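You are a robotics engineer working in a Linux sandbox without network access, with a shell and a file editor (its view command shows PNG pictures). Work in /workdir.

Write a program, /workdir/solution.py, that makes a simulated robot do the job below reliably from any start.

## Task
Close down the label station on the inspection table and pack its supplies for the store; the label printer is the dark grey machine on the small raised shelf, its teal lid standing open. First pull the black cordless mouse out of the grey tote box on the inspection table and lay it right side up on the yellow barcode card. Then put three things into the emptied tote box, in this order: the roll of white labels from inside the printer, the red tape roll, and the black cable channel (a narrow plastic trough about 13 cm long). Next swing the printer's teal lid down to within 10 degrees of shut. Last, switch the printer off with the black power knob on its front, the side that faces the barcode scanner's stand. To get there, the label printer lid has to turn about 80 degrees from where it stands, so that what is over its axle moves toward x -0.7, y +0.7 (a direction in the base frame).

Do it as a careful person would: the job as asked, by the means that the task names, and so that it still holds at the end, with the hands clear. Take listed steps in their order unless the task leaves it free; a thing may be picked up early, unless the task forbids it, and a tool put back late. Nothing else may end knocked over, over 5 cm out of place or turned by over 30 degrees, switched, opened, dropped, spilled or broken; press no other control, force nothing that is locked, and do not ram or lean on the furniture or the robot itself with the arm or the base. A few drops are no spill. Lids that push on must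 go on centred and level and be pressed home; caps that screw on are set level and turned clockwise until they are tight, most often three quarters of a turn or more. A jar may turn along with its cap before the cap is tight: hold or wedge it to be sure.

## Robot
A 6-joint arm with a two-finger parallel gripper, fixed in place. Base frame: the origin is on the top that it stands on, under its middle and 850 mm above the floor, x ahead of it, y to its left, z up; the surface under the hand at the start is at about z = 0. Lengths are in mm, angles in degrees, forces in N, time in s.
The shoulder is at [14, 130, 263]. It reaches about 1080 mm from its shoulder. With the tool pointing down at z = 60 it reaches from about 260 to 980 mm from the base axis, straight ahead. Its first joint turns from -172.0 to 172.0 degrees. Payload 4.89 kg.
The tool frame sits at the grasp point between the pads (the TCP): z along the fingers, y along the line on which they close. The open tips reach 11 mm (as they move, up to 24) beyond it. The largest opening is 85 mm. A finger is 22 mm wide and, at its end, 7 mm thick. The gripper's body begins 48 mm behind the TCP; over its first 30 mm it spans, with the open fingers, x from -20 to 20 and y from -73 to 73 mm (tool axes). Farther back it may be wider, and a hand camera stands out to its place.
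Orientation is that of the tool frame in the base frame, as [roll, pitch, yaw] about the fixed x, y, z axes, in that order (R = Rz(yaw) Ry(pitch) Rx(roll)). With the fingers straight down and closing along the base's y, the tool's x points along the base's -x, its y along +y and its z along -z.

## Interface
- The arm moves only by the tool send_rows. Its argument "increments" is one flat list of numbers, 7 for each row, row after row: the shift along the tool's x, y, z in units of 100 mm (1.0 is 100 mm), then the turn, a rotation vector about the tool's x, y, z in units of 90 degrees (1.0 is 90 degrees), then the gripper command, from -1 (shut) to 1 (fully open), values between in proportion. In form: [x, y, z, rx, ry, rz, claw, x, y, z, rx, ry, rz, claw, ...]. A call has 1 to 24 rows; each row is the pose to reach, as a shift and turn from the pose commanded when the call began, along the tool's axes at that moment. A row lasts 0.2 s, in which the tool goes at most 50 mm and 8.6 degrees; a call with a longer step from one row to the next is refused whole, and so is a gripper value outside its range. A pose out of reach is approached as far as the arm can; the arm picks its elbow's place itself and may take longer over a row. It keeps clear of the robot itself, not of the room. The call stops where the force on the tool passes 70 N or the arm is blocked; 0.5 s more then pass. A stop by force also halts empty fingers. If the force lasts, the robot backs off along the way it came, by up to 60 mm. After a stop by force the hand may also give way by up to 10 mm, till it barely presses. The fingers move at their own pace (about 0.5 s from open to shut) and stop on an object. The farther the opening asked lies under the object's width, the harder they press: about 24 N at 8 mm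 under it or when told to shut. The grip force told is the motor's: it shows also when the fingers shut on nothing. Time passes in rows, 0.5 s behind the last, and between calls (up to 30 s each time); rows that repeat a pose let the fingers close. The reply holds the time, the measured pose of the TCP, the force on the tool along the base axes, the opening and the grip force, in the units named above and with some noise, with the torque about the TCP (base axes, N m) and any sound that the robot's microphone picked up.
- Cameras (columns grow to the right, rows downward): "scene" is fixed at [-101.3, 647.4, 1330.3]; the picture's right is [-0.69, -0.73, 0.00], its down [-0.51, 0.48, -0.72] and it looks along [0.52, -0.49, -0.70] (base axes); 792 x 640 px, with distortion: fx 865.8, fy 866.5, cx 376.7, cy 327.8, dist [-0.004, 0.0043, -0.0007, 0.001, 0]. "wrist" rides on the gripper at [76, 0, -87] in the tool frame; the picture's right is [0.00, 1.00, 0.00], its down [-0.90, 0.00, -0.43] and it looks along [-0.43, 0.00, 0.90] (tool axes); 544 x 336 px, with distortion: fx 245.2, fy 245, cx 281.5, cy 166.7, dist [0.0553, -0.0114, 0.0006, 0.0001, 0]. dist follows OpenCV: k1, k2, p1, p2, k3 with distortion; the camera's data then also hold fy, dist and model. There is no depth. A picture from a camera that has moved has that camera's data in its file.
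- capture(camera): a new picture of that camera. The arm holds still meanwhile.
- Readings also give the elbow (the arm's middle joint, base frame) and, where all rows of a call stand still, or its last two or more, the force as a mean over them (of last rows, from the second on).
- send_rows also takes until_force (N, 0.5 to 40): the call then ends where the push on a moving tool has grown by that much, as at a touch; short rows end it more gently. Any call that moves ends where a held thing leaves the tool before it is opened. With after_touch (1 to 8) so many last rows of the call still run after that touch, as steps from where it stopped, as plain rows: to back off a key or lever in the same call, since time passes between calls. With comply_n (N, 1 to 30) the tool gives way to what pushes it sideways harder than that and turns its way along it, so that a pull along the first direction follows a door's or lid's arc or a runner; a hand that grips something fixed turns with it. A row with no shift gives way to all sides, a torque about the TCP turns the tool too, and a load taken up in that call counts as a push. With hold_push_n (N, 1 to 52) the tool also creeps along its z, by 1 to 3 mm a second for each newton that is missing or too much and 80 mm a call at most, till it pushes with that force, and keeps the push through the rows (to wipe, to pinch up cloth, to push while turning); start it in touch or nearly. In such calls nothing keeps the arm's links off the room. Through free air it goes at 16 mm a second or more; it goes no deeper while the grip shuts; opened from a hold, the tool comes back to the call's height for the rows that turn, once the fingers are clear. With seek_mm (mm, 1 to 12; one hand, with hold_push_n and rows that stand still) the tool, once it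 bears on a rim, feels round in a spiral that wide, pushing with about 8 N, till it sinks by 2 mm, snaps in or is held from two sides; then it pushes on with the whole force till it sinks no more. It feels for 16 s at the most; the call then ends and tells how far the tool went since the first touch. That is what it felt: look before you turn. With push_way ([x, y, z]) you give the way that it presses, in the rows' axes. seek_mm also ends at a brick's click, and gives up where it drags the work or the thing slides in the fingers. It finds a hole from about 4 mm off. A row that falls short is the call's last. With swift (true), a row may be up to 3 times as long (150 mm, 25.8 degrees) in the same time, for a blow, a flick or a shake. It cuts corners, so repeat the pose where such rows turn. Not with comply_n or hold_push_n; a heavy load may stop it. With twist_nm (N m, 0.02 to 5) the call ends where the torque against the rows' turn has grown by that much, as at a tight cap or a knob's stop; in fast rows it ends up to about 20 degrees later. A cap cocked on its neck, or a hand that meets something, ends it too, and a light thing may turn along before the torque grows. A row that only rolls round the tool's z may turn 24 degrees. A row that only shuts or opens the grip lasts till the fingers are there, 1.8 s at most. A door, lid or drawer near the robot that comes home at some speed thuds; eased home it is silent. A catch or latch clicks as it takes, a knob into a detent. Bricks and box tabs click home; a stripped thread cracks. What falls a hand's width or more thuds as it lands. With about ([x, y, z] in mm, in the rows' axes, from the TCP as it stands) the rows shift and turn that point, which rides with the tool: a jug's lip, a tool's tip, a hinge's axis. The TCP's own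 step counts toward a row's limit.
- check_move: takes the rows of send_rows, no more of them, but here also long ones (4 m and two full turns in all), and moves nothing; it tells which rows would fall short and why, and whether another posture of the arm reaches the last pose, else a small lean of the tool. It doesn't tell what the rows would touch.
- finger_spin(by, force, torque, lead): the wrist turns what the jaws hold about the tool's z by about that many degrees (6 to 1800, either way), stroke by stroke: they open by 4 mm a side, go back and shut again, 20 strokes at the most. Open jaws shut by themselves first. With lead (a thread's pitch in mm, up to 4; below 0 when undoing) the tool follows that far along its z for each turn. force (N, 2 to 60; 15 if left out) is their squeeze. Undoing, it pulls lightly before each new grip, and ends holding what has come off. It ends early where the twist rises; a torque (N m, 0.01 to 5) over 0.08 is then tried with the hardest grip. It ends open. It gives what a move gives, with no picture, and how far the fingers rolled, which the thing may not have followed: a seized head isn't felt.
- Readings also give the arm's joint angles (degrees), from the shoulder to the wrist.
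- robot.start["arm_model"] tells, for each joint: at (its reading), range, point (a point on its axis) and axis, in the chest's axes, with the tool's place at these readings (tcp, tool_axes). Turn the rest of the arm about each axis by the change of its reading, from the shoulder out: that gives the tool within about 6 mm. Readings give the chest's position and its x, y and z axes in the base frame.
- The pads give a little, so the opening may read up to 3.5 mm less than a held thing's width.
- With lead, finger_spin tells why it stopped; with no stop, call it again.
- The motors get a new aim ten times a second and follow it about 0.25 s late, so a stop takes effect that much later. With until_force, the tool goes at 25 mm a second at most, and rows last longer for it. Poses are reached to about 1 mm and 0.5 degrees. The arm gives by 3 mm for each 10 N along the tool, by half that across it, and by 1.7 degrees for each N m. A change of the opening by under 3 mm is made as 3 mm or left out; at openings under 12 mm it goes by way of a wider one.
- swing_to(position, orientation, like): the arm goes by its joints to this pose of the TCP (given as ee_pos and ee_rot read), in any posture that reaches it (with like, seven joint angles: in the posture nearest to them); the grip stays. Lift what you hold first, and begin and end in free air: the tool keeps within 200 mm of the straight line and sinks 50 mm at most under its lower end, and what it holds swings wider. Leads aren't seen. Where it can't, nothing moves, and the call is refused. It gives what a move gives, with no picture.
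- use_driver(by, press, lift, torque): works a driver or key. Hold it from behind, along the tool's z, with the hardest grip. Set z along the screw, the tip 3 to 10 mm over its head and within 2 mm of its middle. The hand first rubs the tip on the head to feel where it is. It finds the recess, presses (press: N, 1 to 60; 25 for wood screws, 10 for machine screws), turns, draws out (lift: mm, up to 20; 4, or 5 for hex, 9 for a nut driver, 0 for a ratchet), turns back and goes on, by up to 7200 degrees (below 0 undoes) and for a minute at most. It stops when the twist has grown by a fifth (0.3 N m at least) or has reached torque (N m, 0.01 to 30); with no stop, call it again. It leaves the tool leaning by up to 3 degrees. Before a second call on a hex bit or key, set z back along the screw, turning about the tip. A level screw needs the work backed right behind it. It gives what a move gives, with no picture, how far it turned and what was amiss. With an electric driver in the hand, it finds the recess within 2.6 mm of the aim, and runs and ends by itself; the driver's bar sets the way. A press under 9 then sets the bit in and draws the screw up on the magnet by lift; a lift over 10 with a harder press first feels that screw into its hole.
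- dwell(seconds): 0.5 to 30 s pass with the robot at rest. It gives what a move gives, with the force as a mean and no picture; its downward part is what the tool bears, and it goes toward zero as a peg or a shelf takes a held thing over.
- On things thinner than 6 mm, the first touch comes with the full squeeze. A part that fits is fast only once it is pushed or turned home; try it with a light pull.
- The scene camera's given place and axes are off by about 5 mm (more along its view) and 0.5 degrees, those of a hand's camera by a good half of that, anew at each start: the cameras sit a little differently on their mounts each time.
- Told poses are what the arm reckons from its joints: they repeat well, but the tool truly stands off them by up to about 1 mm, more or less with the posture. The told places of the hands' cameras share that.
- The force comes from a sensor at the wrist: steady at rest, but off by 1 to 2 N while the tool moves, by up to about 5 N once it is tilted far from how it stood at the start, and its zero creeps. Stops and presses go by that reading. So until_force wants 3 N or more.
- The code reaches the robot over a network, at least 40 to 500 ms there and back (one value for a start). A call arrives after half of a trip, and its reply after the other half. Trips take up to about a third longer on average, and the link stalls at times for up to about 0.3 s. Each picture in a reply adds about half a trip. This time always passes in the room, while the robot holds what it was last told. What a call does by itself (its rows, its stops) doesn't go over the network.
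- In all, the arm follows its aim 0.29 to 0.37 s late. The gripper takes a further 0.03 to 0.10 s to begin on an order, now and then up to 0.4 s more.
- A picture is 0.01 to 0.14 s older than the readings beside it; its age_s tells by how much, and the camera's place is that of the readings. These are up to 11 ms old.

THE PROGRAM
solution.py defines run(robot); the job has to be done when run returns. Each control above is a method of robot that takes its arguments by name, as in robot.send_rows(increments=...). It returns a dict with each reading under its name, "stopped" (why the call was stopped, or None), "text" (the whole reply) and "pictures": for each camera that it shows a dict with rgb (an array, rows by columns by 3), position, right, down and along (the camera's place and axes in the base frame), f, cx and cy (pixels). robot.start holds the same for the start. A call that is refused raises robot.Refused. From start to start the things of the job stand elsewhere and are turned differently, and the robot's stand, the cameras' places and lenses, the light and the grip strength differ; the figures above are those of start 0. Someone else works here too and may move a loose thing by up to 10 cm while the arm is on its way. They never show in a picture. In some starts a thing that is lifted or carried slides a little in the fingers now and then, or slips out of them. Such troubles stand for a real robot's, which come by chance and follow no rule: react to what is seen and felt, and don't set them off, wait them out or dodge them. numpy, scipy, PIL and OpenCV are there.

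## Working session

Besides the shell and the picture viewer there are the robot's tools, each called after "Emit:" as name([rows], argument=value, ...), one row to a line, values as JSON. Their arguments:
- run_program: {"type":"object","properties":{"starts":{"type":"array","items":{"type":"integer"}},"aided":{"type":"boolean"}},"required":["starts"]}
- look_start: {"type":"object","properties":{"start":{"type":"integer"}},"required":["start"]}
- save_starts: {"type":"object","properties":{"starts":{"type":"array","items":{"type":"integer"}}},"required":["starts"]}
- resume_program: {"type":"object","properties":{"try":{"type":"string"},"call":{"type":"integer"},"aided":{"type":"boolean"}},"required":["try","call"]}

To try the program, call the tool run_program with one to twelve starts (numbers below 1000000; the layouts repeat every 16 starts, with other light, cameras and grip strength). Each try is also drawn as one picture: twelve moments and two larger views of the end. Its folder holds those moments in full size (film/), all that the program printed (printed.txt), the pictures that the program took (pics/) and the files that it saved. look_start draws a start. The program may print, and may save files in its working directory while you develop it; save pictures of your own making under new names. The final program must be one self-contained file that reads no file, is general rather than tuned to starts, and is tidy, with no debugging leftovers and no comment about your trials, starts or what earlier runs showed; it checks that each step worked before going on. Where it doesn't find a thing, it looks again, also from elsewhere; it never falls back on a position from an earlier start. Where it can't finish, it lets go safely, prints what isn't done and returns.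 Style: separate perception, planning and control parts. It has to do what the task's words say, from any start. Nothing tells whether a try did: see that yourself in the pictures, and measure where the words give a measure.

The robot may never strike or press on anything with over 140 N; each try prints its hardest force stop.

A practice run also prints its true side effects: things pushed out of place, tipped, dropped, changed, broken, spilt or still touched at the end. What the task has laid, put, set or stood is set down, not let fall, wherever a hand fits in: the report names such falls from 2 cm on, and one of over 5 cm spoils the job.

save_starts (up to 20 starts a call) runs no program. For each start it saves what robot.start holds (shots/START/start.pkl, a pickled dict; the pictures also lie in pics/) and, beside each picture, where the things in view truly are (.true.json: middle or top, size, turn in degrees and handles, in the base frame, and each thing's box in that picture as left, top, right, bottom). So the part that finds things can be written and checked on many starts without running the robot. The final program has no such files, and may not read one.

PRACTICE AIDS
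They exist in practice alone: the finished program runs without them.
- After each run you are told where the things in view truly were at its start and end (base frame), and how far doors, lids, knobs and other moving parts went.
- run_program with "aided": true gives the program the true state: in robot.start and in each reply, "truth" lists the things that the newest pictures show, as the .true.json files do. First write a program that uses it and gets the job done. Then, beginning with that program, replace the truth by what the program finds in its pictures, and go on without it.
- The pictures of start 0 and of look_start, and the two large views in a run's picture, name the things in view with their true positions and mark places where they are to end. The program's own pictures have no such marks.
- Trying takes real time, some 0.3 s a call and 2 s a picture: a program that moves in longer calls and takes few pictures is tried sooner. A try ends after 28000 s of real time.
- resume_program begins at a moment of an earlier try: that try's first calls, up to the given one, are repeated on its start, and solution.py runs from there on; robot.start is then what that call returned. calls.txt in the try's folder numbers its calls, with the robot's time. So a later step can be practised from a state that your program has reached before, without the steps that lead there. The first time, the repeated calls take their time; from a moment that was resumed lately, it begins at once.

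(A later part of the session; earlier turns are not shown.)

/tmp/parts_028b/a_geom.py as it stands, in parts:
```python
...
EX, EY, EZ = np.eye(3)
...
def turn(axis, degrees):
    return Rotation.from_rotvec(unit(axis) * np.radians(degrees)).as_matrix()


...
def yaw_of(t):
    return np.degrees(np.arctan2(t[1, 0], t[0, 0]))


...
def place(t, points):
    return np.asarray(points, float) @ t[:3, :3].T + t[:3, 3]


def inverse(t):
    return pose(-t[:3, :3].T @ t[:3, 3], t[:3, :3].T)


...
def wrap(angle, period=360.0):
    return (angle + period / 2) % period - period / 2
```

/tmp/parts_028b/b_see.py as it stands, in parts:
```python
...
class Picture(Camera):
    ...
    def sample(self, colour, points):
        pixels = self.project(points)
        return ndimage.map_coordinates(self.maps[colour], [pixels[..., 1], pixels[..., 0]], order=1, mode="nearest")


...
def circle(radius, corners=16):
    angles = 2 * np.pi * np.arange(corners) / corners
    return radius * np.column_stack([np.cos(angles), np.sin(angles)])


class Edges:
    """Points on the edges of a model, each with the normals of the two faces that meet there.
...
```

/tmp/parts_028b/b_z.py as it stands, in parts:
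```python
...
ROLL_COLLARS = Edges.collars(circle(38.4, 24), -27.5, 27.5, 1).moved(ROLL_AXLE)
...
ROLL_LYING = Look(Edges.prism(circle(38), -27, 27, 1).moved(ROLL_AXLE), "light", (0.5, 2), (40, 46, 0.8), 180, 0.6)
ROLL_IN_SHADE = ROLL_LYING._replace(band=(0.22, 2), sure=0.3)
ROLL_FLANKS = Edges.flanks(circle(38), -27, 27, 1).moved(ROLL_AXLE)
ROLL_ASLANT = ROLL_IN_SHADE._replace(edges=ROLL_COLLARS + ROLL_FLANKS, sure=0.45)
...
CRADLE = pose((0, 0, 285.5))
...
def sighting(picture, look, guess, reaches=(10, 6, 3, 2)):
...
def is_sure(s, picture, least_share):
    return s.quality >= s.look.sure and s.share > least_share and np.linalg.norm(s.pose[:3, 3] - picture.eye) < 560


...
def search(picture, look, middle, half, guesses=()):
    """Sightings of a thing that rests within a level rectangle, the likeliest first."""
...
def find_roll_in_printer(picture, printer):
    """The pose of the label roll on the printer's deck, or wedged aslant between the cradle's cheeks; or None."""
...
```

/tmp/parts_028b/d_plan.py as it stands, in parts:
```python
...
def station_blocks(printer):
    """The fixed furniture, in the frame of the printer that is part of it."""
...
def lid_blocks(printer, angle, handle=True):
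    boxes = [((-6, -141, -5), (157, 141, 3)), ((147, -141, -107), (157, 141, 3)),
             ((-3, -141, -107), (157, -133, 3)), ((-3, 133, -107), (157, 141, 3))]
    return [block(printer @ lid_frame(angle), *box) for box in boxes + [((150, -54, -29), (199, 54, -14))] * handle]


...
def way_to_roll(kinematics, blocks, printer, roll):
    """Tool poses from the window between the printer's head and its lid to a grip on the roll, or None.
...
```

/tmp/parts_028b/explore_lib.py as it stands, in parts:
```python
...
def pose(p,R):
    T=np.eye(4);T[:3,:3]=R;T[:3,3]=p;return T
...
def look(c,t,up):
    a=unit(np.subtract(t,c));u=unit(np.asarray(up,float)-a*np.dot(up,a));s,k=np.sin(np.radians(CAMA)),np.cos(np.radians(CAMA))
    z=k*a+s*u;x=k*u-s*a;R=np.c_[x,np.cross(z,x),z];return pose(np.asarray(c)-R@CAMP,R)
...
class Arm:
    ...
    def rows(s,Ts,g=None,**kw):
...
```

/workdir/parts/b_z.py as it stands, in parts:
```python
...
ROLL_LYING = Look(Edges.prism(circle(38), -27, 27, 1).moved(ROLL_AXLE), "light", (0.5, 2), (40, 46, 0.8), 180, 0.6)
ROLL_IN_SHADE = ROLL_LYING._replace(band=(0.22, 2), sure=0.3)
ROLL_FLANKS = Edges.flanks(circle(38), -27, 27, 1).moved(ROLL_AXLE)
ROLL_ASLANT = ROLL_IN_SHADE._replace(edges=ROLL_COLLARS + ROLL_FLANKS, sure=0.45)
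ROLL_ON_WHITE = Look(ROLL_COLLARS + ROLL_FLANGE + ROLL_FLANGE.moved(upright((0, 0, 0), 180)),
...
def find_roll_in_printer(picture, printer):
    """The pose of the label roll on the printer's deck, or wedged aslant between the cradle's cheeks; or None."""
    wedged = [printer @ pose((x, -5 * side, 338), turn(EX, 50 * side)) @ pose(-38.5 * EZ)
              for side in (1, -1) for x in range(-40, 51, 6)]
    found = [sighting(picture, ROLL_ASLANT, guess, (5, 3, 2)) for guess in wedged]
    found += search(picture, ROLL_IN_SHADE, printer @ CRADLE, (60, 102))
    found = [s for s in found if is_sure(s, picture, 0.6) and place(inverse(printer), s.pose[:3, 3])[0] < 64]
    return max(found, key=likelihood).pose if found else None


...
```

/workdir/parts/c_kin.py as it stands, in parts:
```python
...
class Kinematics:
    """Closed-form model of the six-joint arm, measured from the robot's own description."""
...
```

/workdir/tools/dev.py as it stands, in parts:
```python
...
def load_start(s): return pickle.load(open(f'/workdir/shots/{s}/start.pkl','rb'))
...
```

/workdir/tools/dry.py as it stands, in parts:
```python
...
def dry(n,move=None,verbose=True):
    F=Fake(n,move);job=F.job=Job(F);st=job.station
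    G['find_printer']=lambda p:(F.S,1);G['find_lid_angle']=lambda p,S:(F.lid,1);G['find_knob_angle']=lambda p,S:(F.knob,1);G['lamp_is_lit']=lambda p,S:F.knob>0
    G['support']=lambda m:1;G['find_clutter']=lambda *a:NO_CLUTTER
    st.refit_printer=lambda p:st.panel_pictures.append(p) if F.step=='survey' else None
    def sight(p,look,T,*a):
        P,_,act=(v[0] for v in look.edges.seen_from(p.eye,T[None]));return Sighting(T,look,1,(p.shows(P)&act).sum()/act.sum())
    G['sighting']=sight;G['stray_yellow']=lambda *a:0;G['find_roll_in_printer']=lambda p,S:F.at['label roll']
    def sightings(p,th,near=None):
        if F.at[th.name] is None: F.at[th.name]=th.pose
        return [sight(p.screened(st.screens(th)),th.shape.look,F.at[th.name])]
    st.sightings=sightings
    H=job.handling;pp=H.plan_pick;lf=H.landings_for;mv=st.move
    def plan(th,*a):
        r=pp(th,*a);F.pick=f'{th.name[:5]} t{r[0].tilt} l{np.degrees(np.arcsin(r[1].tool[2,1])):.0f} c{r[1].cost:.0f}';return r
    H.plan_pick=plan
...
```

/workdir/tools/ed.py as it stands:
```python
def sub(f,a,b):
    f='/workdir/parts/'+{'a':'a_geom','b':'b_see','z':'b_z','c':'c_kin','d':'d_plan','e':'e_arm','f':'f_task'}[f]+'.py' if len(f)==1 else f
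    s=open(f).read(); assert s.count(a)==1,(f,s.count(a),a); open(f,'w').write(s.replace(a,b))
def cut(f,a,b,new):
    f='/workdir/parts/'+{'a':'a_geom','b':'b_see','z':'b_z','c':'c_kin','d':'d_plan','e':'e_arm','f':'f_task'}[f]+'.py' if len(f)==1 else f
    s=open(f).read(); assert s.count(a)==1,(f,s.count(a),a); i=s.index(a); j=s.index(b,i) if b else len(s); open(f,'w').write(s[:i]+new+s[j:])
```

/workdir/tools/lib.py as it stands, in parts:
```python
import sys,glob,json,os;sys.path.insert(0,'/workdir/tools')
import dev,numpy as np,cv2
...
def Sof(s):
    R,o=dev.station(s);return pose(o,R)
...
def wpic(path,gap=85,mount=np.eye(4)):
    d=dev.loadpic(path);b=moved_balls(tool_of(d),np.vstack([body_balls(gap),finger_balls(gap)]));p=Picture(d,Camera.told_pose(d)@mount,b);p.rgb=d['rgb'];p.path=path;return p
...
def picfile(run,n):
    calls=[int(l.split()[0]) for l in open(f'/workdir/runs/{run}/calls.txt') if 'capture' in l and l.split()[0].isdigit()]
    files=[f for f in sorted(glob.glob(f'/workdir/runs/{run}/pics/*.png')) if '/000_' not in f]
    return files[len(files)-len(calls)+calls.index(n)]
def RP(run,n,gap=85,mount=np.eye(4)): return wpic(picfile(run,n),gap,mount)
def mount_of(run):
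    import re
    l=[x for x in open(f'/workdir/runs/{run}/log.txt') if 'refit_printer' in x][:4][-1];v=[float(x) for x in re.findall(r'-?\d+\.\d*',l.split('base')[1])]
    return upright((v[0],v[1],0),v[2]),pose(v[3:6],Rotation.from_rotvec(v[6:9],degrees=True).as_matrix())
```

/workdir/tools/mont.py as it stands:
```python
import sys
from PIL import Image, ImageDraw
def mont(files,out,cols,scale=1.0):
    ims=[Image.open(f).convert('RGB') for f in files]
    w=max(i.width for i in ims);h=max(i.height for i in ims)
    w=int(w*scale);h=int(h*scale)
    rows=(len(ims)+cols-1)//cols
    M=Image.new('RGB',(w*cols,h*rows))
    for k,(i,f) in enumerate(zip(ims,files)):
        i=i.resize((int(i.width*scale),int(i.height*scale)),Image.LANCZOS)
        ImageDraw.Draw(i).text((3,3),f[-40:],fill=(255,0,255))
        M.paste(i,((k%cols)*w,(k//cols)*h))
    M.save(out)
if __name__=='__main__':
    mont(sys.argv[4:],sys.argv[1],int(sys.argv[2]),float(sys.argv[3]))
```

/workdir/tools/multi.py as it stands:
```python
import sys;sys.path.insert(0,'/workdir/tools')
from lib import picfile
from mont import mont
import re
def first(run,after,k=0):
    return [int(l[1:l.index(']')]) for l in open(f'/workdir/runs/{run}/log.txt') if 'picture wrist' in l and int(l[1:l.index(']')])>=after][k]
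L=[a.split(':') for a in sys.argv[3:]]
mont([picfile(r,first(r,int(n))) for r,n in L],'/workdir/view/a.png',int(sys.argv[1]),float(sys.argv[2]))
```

View /workdir/view/a.png

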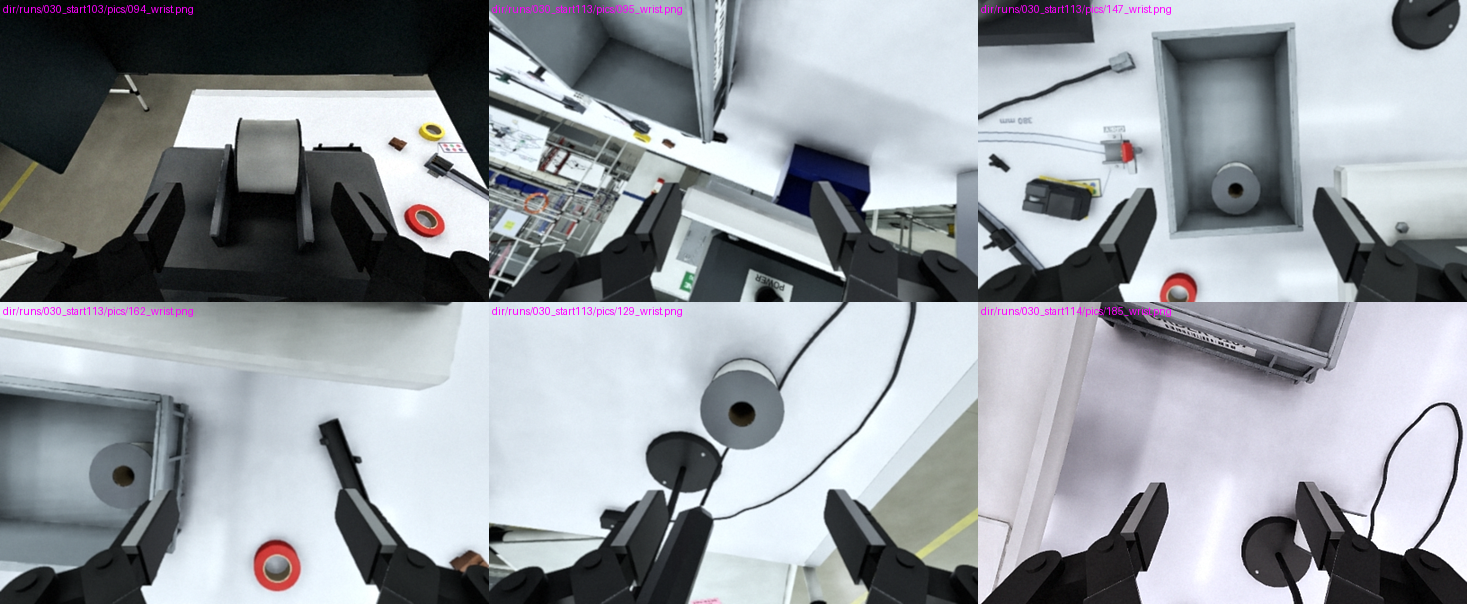

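View /workdir/runs/030_start114/film.png

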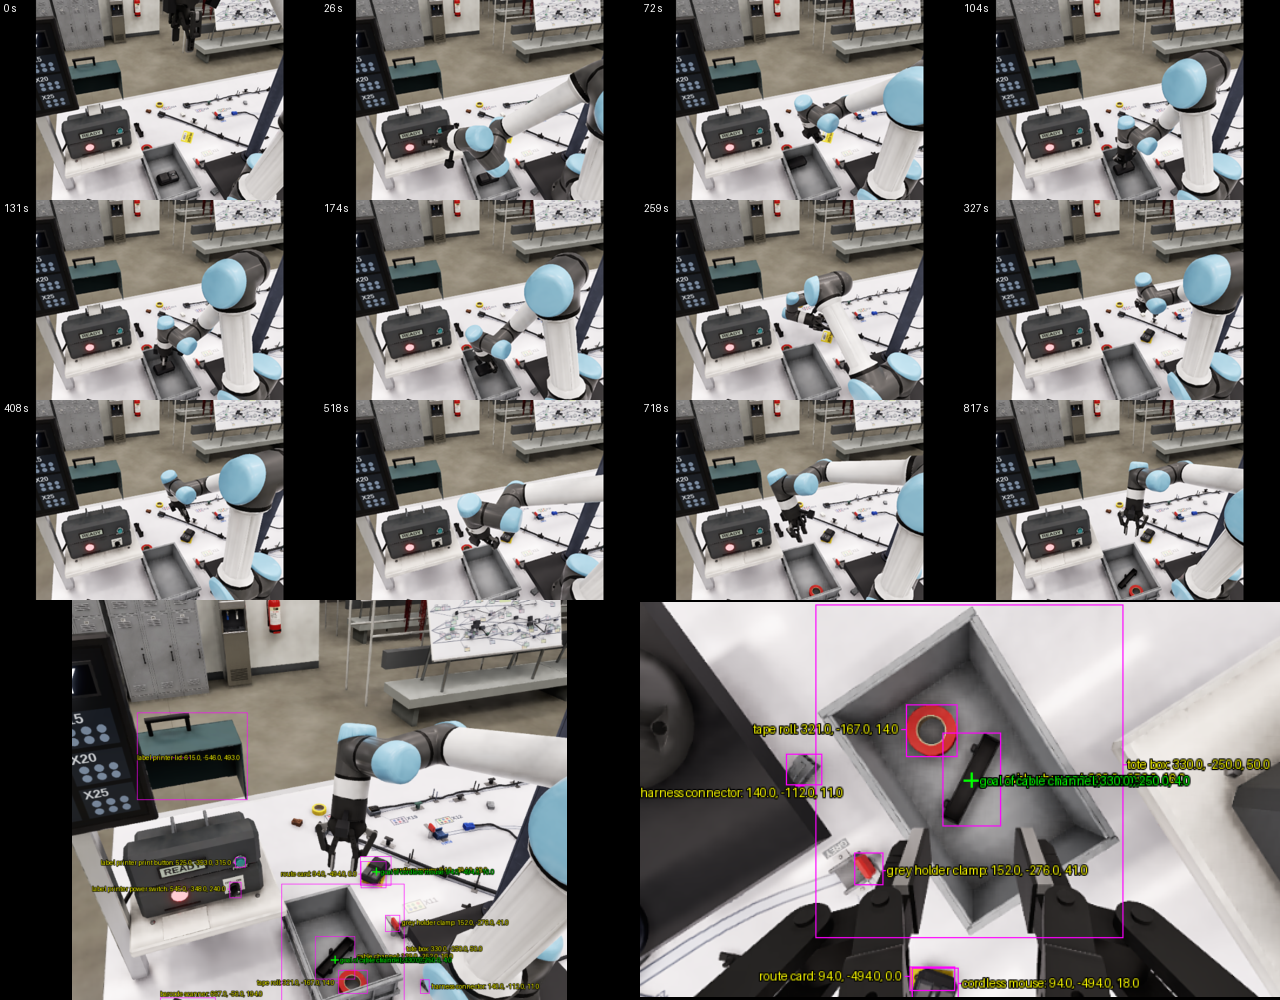

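```bash
cd /workdir && cat > /tmp/d2.py <<'EOF'
import sys,re;sys.path.insert(0,'/workdir/tools')
from lib import *
import pickle
items=[]
for f in sorted(glob.glob('/workdir/runs/0[23]*/log.txt')):
    run=f.split('/')[-2]
    if run[:3] in('025','026','027','029'): continue
    L=open(f).read().splitlines()
    for i,l in enumerate(L):
        if 'find_roll_in_printer' in l:
            n=int(l[1:l.index(']')])
            try: S,m=mount_of(run);path=picfile(run,n)
            except Exception as e: print('skip',run,n,e);continue
            items.append((run,n,path,S,m,l.split('find_roll_in_printer')[1]))
print(len(items));pickle.dump(items,open('/tmp/rollpics.pkl','wb'))
for it in items:
    if not re.match(r' \(-?[0-2]\.\d,-?[0-4]\.\d,285',it[5]): print(it[0],it[1],it[5])
EOF
python /tmp/d2.py
```

```text
51
022_start115 73  None 0.2s
022_start116 82  None 0.2s
022_start119 72  None 0.2s
024_start137 49  None 0.2s
030_start100 57  (-26.6,-6.6,285.5|-179,t0) 0.4s
030_start100 70  (-10.7,24.4,313.3|-1,t50) 0.2s
030_start102 69  (-18.8,-7.7,285.5|-2,t0) 0.3s
030_start103 58  (-26.6,-2.7,285.5|2,t0) 0.3s
030_start103 71  None 0.2s
030_start105 133  None 0.3s
030_start108 65  (-38.3,4.9,285.5|0,t0) 0.3s
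030_start108 79  None 0.3s
030_start109 209  (-21.7,-6.4,285.5|0,t0) 0.3s
030_start110 66  (-31.9,-5.2,285.5|2,t0) 0.3s
030_start110 79  (-31.7,3.5,285.5|-3,t0) 0.3s
```

```bash
cd /workdir && grep -n "find_roll_in_printer" runs/030_start1{00,03,05}/log.txt | cut -c1-120; python tools/multi.py 4 0.7 030_start103:58 030_start103:71 030_start100:57 030_start100:70 030_start108:65 030_start110:79 030_start105:133 022_start115:73
```

```text
runs/030_start100/log.txt:97:[57] find_roll_in_printer (-26.6,-6.6,285.5|-179,t0) 0.4s
runs/030_start100/log.txt:113:[70] find_roll_in_printer (-10.7,24.4,313.3|-1,t50) 0.2s
runs/030_start103/log.txt:108:[58] find_roll_in_printer (-26.6,-2.7,285.5|2,t0) 0.3s
runs/030_start103/log.txt:124:[71] find_roll_in_printer None 0.2s
runs/030_start105/log.txt:192:[119] find_roll_in_printer (-0.7,-1.6,285.5|-0,t0) 0.3s
runs/030_start105/log.txt:209:[133] find_roll_in_printer None 0.3s
```

View /workdir/view/a.png

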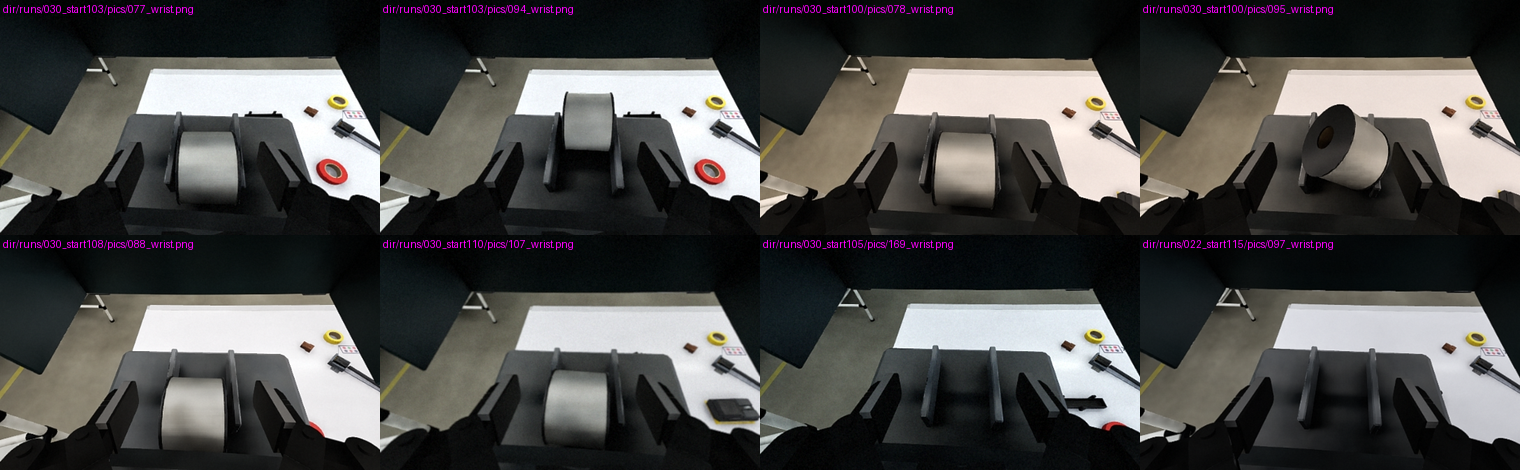

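```bash
cd /workdir && cat > /tmp/d3.py <<'EOF'
import sys,re;sys.path.insert(0,'/workdir/tools')
from lib import *
import pickle
items=pickle.load(open('/tmp/rollpics.pkl','rb'))
FRONT_=Edges(ROLL_FLANKS.rows[ROLL_FLANKS.point[:,0]<0])
LK=ROLL_IN_SHADE._replace(edges=ROLL_COLLARS+FRONT_,sure=0.45)
def fm(S,s): 
    T=inverse(S)@s.pose;c=place(T,(0,0,38.5));return f'({c[0]:.1f},{c[1]:.1f},{c[2]:.0f}|{yaw_of(T):.0f}) {s.quality:.2f}/{s.share:.1f}'
for run,n,path,S,m,old in items:
    p=wpic(path,82,m)
    lev=[sighting(p,LK,S@CRADLE@pose(x*EX),(8,5,3,2)) for x in range(-40,61,6)]
    wedged=[S@pose((x,-5*side,338),turn(EX,50*side))@pose(-38.5*EZ) for side in (1,-1) for x in range(-40,51,6)]
    w=[sighting(p,LK,g,(5,3,2)) for g in wedged];w0=[sighting(p,ROLL_ASLANT,g,(5,3,2)) for g in wedged]
    o=search(p,ROLL_IN_SHADE,S@CRADLE,(60,102))
    print(run[2:3],run[9:],n,'| lev',fm(S,max(lev,key=likelihood)),'| wed',fm(S,max(w,key=likelihood)),f'{max(map(likelihood,w0)):.2f}','| old',fm(S,o[0]) if o else None)
EOF
python /tmp/d3.py
```

```text
2 115 39 | lev (-0.4,-1.0,324|0) 1.00/1.0 | wed (1.2,2.9,338|6) 0.21/1.0 0.20 | old (-0.6,-1.0,324|0) 0.54/1.0
2 115 73 | lev (-10.6,5.3,324|-8) 0.22/1.0 | wed (50.2,-1.4,338|-3) 0.11/1.0 0.16 | old (70.3,53.9,324|87) 0.29/1.0
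2 116 48 | lev (-0.2,-0.2,324|0) 1.00/1.0 | wed (8.9,5.0,338|12) 0.20/1.0 0.20 | old (-0.4,-0.1,324|0) 0.41/1.0
2 116 82 | lev (-9.9,7.3,324|-3) 0.27/1.0 | wed (14.5,7.8,338|-31) 0.15/1.0 0.14 | old (74.5,56.9,324|90) 0.33/1.0
2 119 38 | lev (-2.0,-0.9,324|-0) 1.00/1.0 | wed (-1.2,0.7,338|4) 0.20/1.0 0.19 | old (-0.4,-0.7,324|0) 0.42/1.0
2 119 72 | lev (-8.5,6.6,324|-6) 0.28/1.0 | wed (6.3,-3.1,338|57) 0.25/1.0 0.14 | old (72.8,56.6,324|91) 0.33/1.0
4 128 40 | lev (-0.8,1.1,324|0) 1.00/1.0 | wed (1.0,1.3,338|7) 0.21/1.0 0.19 | old (-0.6,1.1,324|0) 0.41/1.0
4 129 42 | lev (-1.2,-0.2,324|-0) 1.00/1.0 | wed (-4.4,-14.6,338|20) 0.25/0.9 0.22 | old (-0.6,0.0,324|0) 0.44/1.0
4 131 40 | lev (-0.6,0.1,324|-0) 1.00/1.0 | wed (-5.0,3.1,338|22) 0.19/1.0 0.20 | old (-0.7,0.1,324|-0) 0.44/1.0
4 132 112 | lev (-0.6,-1.8,324|0) 0.89/1.0 | wed (-37.9,13.2,338|6) 0.21/1.0 0.18 | old (-0.8,-1.8,324|0) 0.42/1.0
4 133 51 | lev (0.3,-1.2,324|0) 1.00/1.0 | wed (-3.9,1.4,338|22) 0.20/1.0 0.23 | old (0.2,-1.1,324|0) 0.43/1.0
4 134 39 | lev (-0.5,0.3,324|0) 1.00/1.0 | wed (-1.3,2.7,338|3) 0.21/1.0 0.19 | old (-0.7,0.4,324|0) 0.42/1.0
4 135 41 | lev (-0.4,0.7,324|0) 1.00/1.0 | wed (-0.6,0.0,338|5) 0.21/1.0 0.20 | old (-0.6,0.6,324|0) 0.41/1.0
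4 136 40 | lev (-0.5,-1.2,324|-0) 1.00/1.0 | wed (5.2,1.4,338|0) 0.22/1.0 0.24 | old (-0.5,-1.1,324|0) 0.46/1.0
4 137 38 | lev (-0.6,-0.5,324|-0) 0.74/1.0 | wed (-4.4,2.2,338|20) 0.20/1.0 0.21 | old (-0.8,-0.5,324|0) 0.42/1.0
4 137 49 | lev (-6.1,-8.4,324|-9) 0.22/1.0 | wed (-8.5,-5.8,338|-0) 0.95/1.0 0.67 | old (34.2,82.4,324|76) 0.18/0.9
4 138 60 | lev (-1.5,-1.5,324|-0) 1.00/1.0 | wed (6.1,1.3,338|6) 0.20/1.0 0.18 | old (-0.6,-1.3,324|0) 0.43/1.0
4 139 38 | lev (-1.8,0.5,324|0) 1.00/1.0 | wed (-5.8,12.7,338|-20) 0.21/1.0 0.22 | old (-1.3,0.3,324|0) 0.47/1.0
8 140 44 | lev (-1.3,-0.5,324|-0) 1.00/1.0 | wed (4.6,2.2,338|3) 0.20/1.0 0.19 | old (-0.6,-0.6,324|-0) 0.44/1.0
8 141 44 | lev (-0.1,-0.0,324|0) 1.00/1.0 | wed (1.8,1.6,338|5) 0.18/1.0 0.17 | old (-0.2,0.1,324|0) 0.53/1.0
8 142 38 | lev (-1.3,0.3,324|-0) 1.00/1.0 | wed (4.0,3.6,338|3) 0.22/1.0 0.22 | old (-0.6,0.3,324|-0) 0.47/1.0
8 143 38 | lev (-0.7,-0.5,324|-0) 1.00/1.0 | wed (-0.8,-1.3,338|4) 0.24/1.0 0.25 | old (-0.9,-0.4,324|0) 0.42/1.0
8 144 39 | lev (-0.4,-0.0,324|-0) 1.00/1.0 | wed (-4.5,3.2,338|21) 0.25/1.0 0.26 | old (-0.3,0.1,324|0) 0.41/1.0
8 145 41 | lev (-1.9,0.6,324|0) 1.00/1.0 | wed (-1.1,-0.9,338|-3) 0.19/1.0 0.17 | old (-0.8,0.4,324|-0) 0.41/1.0
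8 146 40 | lev (-0.4,-0.9,324|0) 1.00/1.0 | wed (-4.1,-4.2,338|-20) 0.23/1.0 0.21 | old (-0.5,-0.8,324|0) 0.43/1.0
8 147 40 | lev (-0.5,-0.0,324|-0) 1.00/1.0 | wed (4.8,3.2,338|5) 0.18/1.0 0.17 | old (-0.8,-0.0,324|0) 0.42/1.0
8 148 38 | lev (-1.8,-1.1,324|-0) 1.00/1.0 | wed (-4.6,1.5,338|21) 0.21/1.0 0.21 | old (-0.6,-0.8,324|0) 0.41/1.0
8 149 38 | lev (-0.6,-0.6,324|-0) 1.00/1.0 | wed (-0.6,-1.1,338|5) 0.19/1.0 0.26 | old (-0.8,-0.4,324|0) 0.45/1.0
8 150 38 | lev (-0.7,0.1,324|0) 1.00/1.0 | wed (8.1,0.5,338|2) 0.21/1.0 0.28 | old (-0.7,0.2,324|0) 0.43/1.0
8 151 41 | lev (-0.8,0.6,324|0) 1.00/1.0 | wed (-5.1,2.7,338|22) 0.22/1.0 0.22 | old (-0.9,0.6,324|0) 0.44/1.0
0 100 57 | lev (-28.7,-6.4,324|0) 0.70/1.0 | wed (-4.4,-6.2,338|-19) 0.20/1.0 0.21 | old (-26.6,-6.7,324|-179) 0.80/1.0
0 100 70 | lev (-8.7,-9.1,324|-14) 0.19/1.0 | wed (-11.1,-5.0,338|-1) 0.92/1.0 0.69 | old (-27.4,-41.8,324|64) 0.33/0.6
0 101 52 | lev (-1.9,-0.5,324|-0) 1.00/1.0 | wed (-4.7,3.1,338|20) 0.23/1.0 0.25 | old (-0.8,-0.5,324|-0) 0.41/1.0
0 102 55 | lev (-0.2,-2.6,324|0) 1.00/1.0 | wed (4.4,0.5,338|1) 0.23/1.0 0.26 | old (-0.3,-2.6,324|0) 0.43/1.0
0 102 69 | lev (-15.4,-7.7,324|-1) 0.74/1.0 | wed (-8.0,-0.0,338|-0) 0.27/1.0 0.31 | old (-18.8,-7.7,324|-2) 0.75/1.0
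0 103 58 | lev (-28.7,-3.0,324|2) 0.65/1.0 | wed (-16.5,-0.1,338|-2) 0.16/1.0 0.18 | old (-26.7,-2.7,324|2) 0.73/1.0
0 103 71 | lev (33.3,-4.4,324|-1) 1.00/1.0 | wed (34.1,-1.3,338|-12) 0.22/1.0 0.21 | old (21.9,70.4,324|-179) 0.22/0.9
0 104 54 | lev (-1.7,0.2,324|-0) 1.00/1.0 | wed (-0.8,-0.7,338|2) 0.21/1.0 0.20 | old (-0.6,0.1,324|0) 0.52/1.0
0 105 119 | lev (-1.4,-1.7,324|-1) 1.00/1.0 | wed (-3.2,0.7,338|11) 0.20/1.0 0.28 | old (-0.7,-1.6,324|-0) 0.41/1.0
0 105 133 | lev (-9.6,6.3,324|-6) 0.29/1.0 | wed (49.1,-2.8,338|-14) 0.10/1.0 0.11 | old (69.8,54.2,324|84) 0.28/1.0
0 106 64 | lev (-1.2,-1.2,324|-0) 1.00/1.0 | wed (-4.0,1.1,338|20) 0.20/1.0 0.21 | old (-0.4,-1.1,324|0) 0.41/1.0
0 108 54 | lev (-2.2,0.3,324|-0) 1.00/1.0 | wed (9.5,4.9,338|4) 0.21/1.0 0.18 | old (-0.8,0.4,324|0) 0.41/1.0
0 108 65 | lev (-23.7,5.7,324|4) 0.66/1.0 | wed (-33.5,7.1,338|11) 0.16/1.0 0.16 | old (-38.4,4.9,324|0) 0.60/1.0
0 108 79 | lev (-11.0,7.8,324|-5) 0.30/1.0 | wed (14.6,1.4,338|22) 0.14/1.0 0.14 | old (74.6,57.3,324|90) 0.32/1.0
0 109 197 | lev (-1.7,-0.8,324|-0) 1.00/1.0 | wed (-0.2,0.1,338|2) 0.19/1.0 0.20 | old (-0.5,-0.8,324|-0) 0.41/1.0
0 109 209 | lev (-19.6,-6.1,324|0) 0.73/1.0 | wed (3.2,6.0,338|6) 0.21/1.0 0.24 | old (-21.7,-6.3,324|0) 0.75/1.0
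0 110 56 | lev (-1.8,-1.0,324|-0) 1.00/1.0 | wed (5.9,2.3,338|-3) 0.23/1.0 0.24 | old (-0.7,-1.2,324|180) 0.60/1.0
0 110 66 | lev (-31.0,-5.9,324|2) 0.68/1.0 | wed (-18.8,-2.6,338|-10) 0.17/1.0 0.14 | old (-31.9,-5.3,324|2) 0.75/1.0
0 110 79 | lev (-33.7,4.3,324|-3) 0.61/1.0 | wed (6.5,1.6,338|-2) 0.19/1.0 0.16 | old (-31.7,3.5,324|-3) 0.73/1.0
0 113 60 | lev (-1.6,-0.6,324|0) 1.00/1.0 | wed (-1.6,1.1,338|4) 0.23/1.0 0.21 | old (-0.9,-0.7,324|-0) 0.41/1.0
0 114 117 | lev (-0.7,-0.6,324|0) 1.00/1.0 | wed (-4.9,3.0,338|21) 0.23/1.0 0.24 | old (-0.9,-0.6,324|0) 0.46/1.0
```

```bash
cd /workdir && python - <<'EOF'
import sys; sys.path.insert(0,'tools')
from ed import *
sub('z', "ROLL_IN_SHADE = ROLL_LYING._replace(band=(0.22, 2), sure=0.3)", "ROLL_IN_SHADE = ROLL_LYING._replace(band=(0.22, 2), sure=0.38)")
sub('z', "ROLL_ASLANT = ROLL_IN_SHADE._replace(edges=ROLL_COLLARS + ROLL_FLANKS, sure=0.45)",
 "ROLL_NEAR_FLANK = Edges(ROLL_FLANKS.rows[ROLL_FLANKS.point[:, 0] < 0])\nROLL_FROM_FRONT = ROLL_IN_SHADE._replace(edges=ROLL_COLLARS + ROLL_NEAR_FLANK, sure=0.55)")
sub('z', '''    wedged = [printer @ pose((x, -5 * side, 338), turn(EX, 50 * side)) @ pose(-38.5 * EZ)
              for side in (1, -1) for x in range(-40, 51, 6)]
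    found = [sighting(picture, ROLL_ASLANT, guess, (5, 3, 2)) for guess in wedged]
    found += search(picture, ROLL_IN_SHADE, printer @ CRADLE, (60, 102))
    found = [s for s in found if is_sure(s, picture, 0.6) and place(inverse(printer), s.pose[:3, 3])[0] < 64]
    return max(found, key=likelihood).pose if found else None
''','''    cradled = [printer @ CRADLE @ pose((x, -5 * side, 38.5 + 14 * abs(side)), turn(EX, 50 * side)) @ pose(-38.5 * EZ)
               for side in (0, 1, -1) for x in range(-40, 61, 6)]
    found = [sighting(picture, ROLL_FROM_FRONT, guess, (6, 4, 3, 2)) for guess in cradled]
    found += search(picture, ROLL_IN_SHADE, printer @ CRADLE, (60, 102))
    found = [s for s in found if is_sure(s, picture, 0.6) and place(inverse(printer), s.pose[:3, 3])[0] < 68]
    return max(found, key=lambda s: s.quality - s.look.sure).pose if found else None
''')
EOF
cat > /tmp/d4.py <<'EOF'
import sys,re;sys.path.insert(0,'/workdir/tools')
from lib import *
import pickle
out=[]
for run,n,path,S,m,old in pickle.load(open('/tmp/rollpics.pkl','rb')):
    T=find_roll_in_printer(wpic(path,82,m),S)
    if T is None: out.append(f'{run[9:]}:{n} None');continue
    T=inverse(S)@T;c=place(T,(0,0,38.5));out.append(f'{run[9:]}:{n} ({c[0]:.0f},{c[1]:.0f},{c[2]:.0f}|{wrap(yaw_of(T),180):.0f})')
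print('; '.join(out))
for lay in (7,2,12,0,1):
    S=Sof(lay);kin=Kinematics(dev.load_start(lay));B=station_blocks(S)+lid_blocks(S,85)
    print(lay,[(u,v,way_to_roll(kin,B,S,S@CRADLE@pose((u,v,0))) is not None) for u,v in((-40,6),(-40,-6),(20,6),(34,-5),(34,6),(48,0),(60,0))])
EOF
python /tmp/d4.py
cat > /tmp/d5.py <<'EOF'
import sys,re;sys.path.insert(0,'/workdir/tools')
from lib import *
run='030_start113';S,m=mount_of(run)
for n,c in((115,(391,331,4)),(128,(391,331,4)),(151,(391,331,4)),(100,place(S,(-497.6,-66,0))),(97,place(S,(-497.6,-66,0)))):
    p=RP(run,n,85,m);T=pose(c)
    print(n,[ (r,np.round(np.percentile(p.sample('light',place(T,np.c_[circle(r,24),np.full(24,60)])),[0,50,100]),2).tolist()) for r in (0.1,5,9,16,22,28,34,43)])
EOF
python /tmp/d5.py
```

```text
115:39 (-2,-1,324|-0); 115:73 None; 116:48 (-0,-0,324|0); 116:82 None; 119:38 (-1,-1,324|-0); 119:72 None; 128:40 (-1,1,324|0); 129:42 (-2,-0,324|-0); 131:40 (-1,0,324|-0); 132:112 (-1,-2,324|0); 133:51 (-1,-1,324|-0); 134:39 (-2,0,324|-0); 135:41 (-0,1,324|0); 136:40 (-0,-1,324|-0); 137:38 (-1,-0,324|-0); 137:49 (-9,-6,338|0); 138:60 (-1,-1,324|-0); 139:38 (-1,0,324|0); 140:44 (-1,-1,324|-0); 141:44 (-0,-0,324|0); 142:38 (-1,0,324|-0); 143:38 (-1,-0,324|-0); 144:39 (-0,0,324|-0); 145:41 (-2,1,324|0); 146:40 (-0,-1,324|0); 147:40 (-1,0,324|0); 148:38 (-2,-1,324|-0); 149:38 (-1,-1,324|-0); 150:38 (-2,0,324|1); 151:41 (-1,1,324|-0); 100:57 (-27,-7,324|1); 100:70 (-11,-5,338|-1); 101:52 (-2,-0,324|0); 102:55 (-0,-3,324|0); 102:69 (-19,-8,324|-2); 103:58 (-27,-3,324|2); 103:71 (34,-4,324|-0); 104:54 (-2,0,324|-0); 105:119 (-0,-2,324|-0); 105:133 None; 106:64 (-2,-1,324|-0); 108:54 (-1,0,324|-0); 108:65 (-38,5,324|0); 108:79 None; 109:197 (-2,-1,324|-0); 109:209 (-22,-6,324|0); 110:56 (-2,-1,324|-0); 110:66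 (-32,-5,324|2); 110:79 (-32,4,324|-3); 113:60 (-2,-1,324|0); 114:117 (-2,-1,324|-0)
7 [(-40, 6, True), (-40, -6, True), (20, 6, True), (34, -5, True), (34, 6, True), (48, 0, True), (60, 0, True)]
2 [(-40, 6, True), (-40, -6, True), (20, 6, True), (34, -5, True), (34, 6, True), (48, 0, True), (60, 0, True)]
12 [(-40, 6, True), (-40, -6, True), (20, 6, True), (34, -5, True), (34, 6, True), (48, 0, True), (60, 0, True)]
0 [(-40, 6, True), (-40, -6, True), (20, 6, True), (34, -5, True), (34, 6, True), (48, 0, True), (60, 0, True)]
1 [(-40, 6, True), (-40, -6, True), (20, 6, True), (34, -5, True), (34, 6, True), (48, 0, True), (60, 0, True)]
115 [(0.1, [0.02, 0.02, 0.02]), (5, [0.01, 0.03, 0.08]), (9, [0.01, 0.09, 0.24]), (16, [0.43, 0.48, 0.53]), (22, [0.4, 0.48, 0.52]), (28, [0.35, 0.48, 0.52]), (34, [0.32, 0.47, 0.52]), (43, [0.13, 0.27, 0.81])]
128 [(0.1, [0.11, 0.11, 0.11]), (5, [0.05, 0.13, 0.14]), (9, [0.02, 0.15, 0.17]), (16, [0.44, 0.48, 0.5]), (22, [0.42, 0.47, 0.51]), (28, [0.38, 0.46, 0.51]), (34, [0.36, 0.48, 0.76]), (43, [0.14, 0.6, 0.75])]
151 [(0.1, [0.03, 0.03, 0.03]), (5, [0.02, 0.05, 0.11]), (9, [0.02, 0.12, 0.27]), (16, [0.45, 0.5, 0.54]), (22, [0.4, 0.51, 0.54]), (28, [0.36, 0.5, 0.53]), (34, [0.33, 0.49, 0.54]), (43, [0.14, 0.27, 0.82])]
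100 [(0.1, [0.01, 0.01, 0.01]), (5, [0.0, 0.03, 0.08]), (9, [0.01, 0.08, 0.14]), (16, [0.4, 0.51, 0.54]), (22, [0.46, 0.51, 0.54]), (28, [0.43, 0.49, 0.53]), (34, [0.42, 0.47, 0.53]), (43, [0.54, 0.83, 0.99])]
97 [(0.1, [0.07, 0.07, 0.07]), (5, [0.02, 0.09, 0.12]), (9, [0.01, 0.12, 0.18]), (16, [0.45, 0.47, 0.51]), (22, [0.45, 0.47, 0.51]), (28, [0.44, 0.47, 0.52]), (34, [0.43, 0.46, 0.52]), (43, [0.66, 0.87, 0.98])]
```

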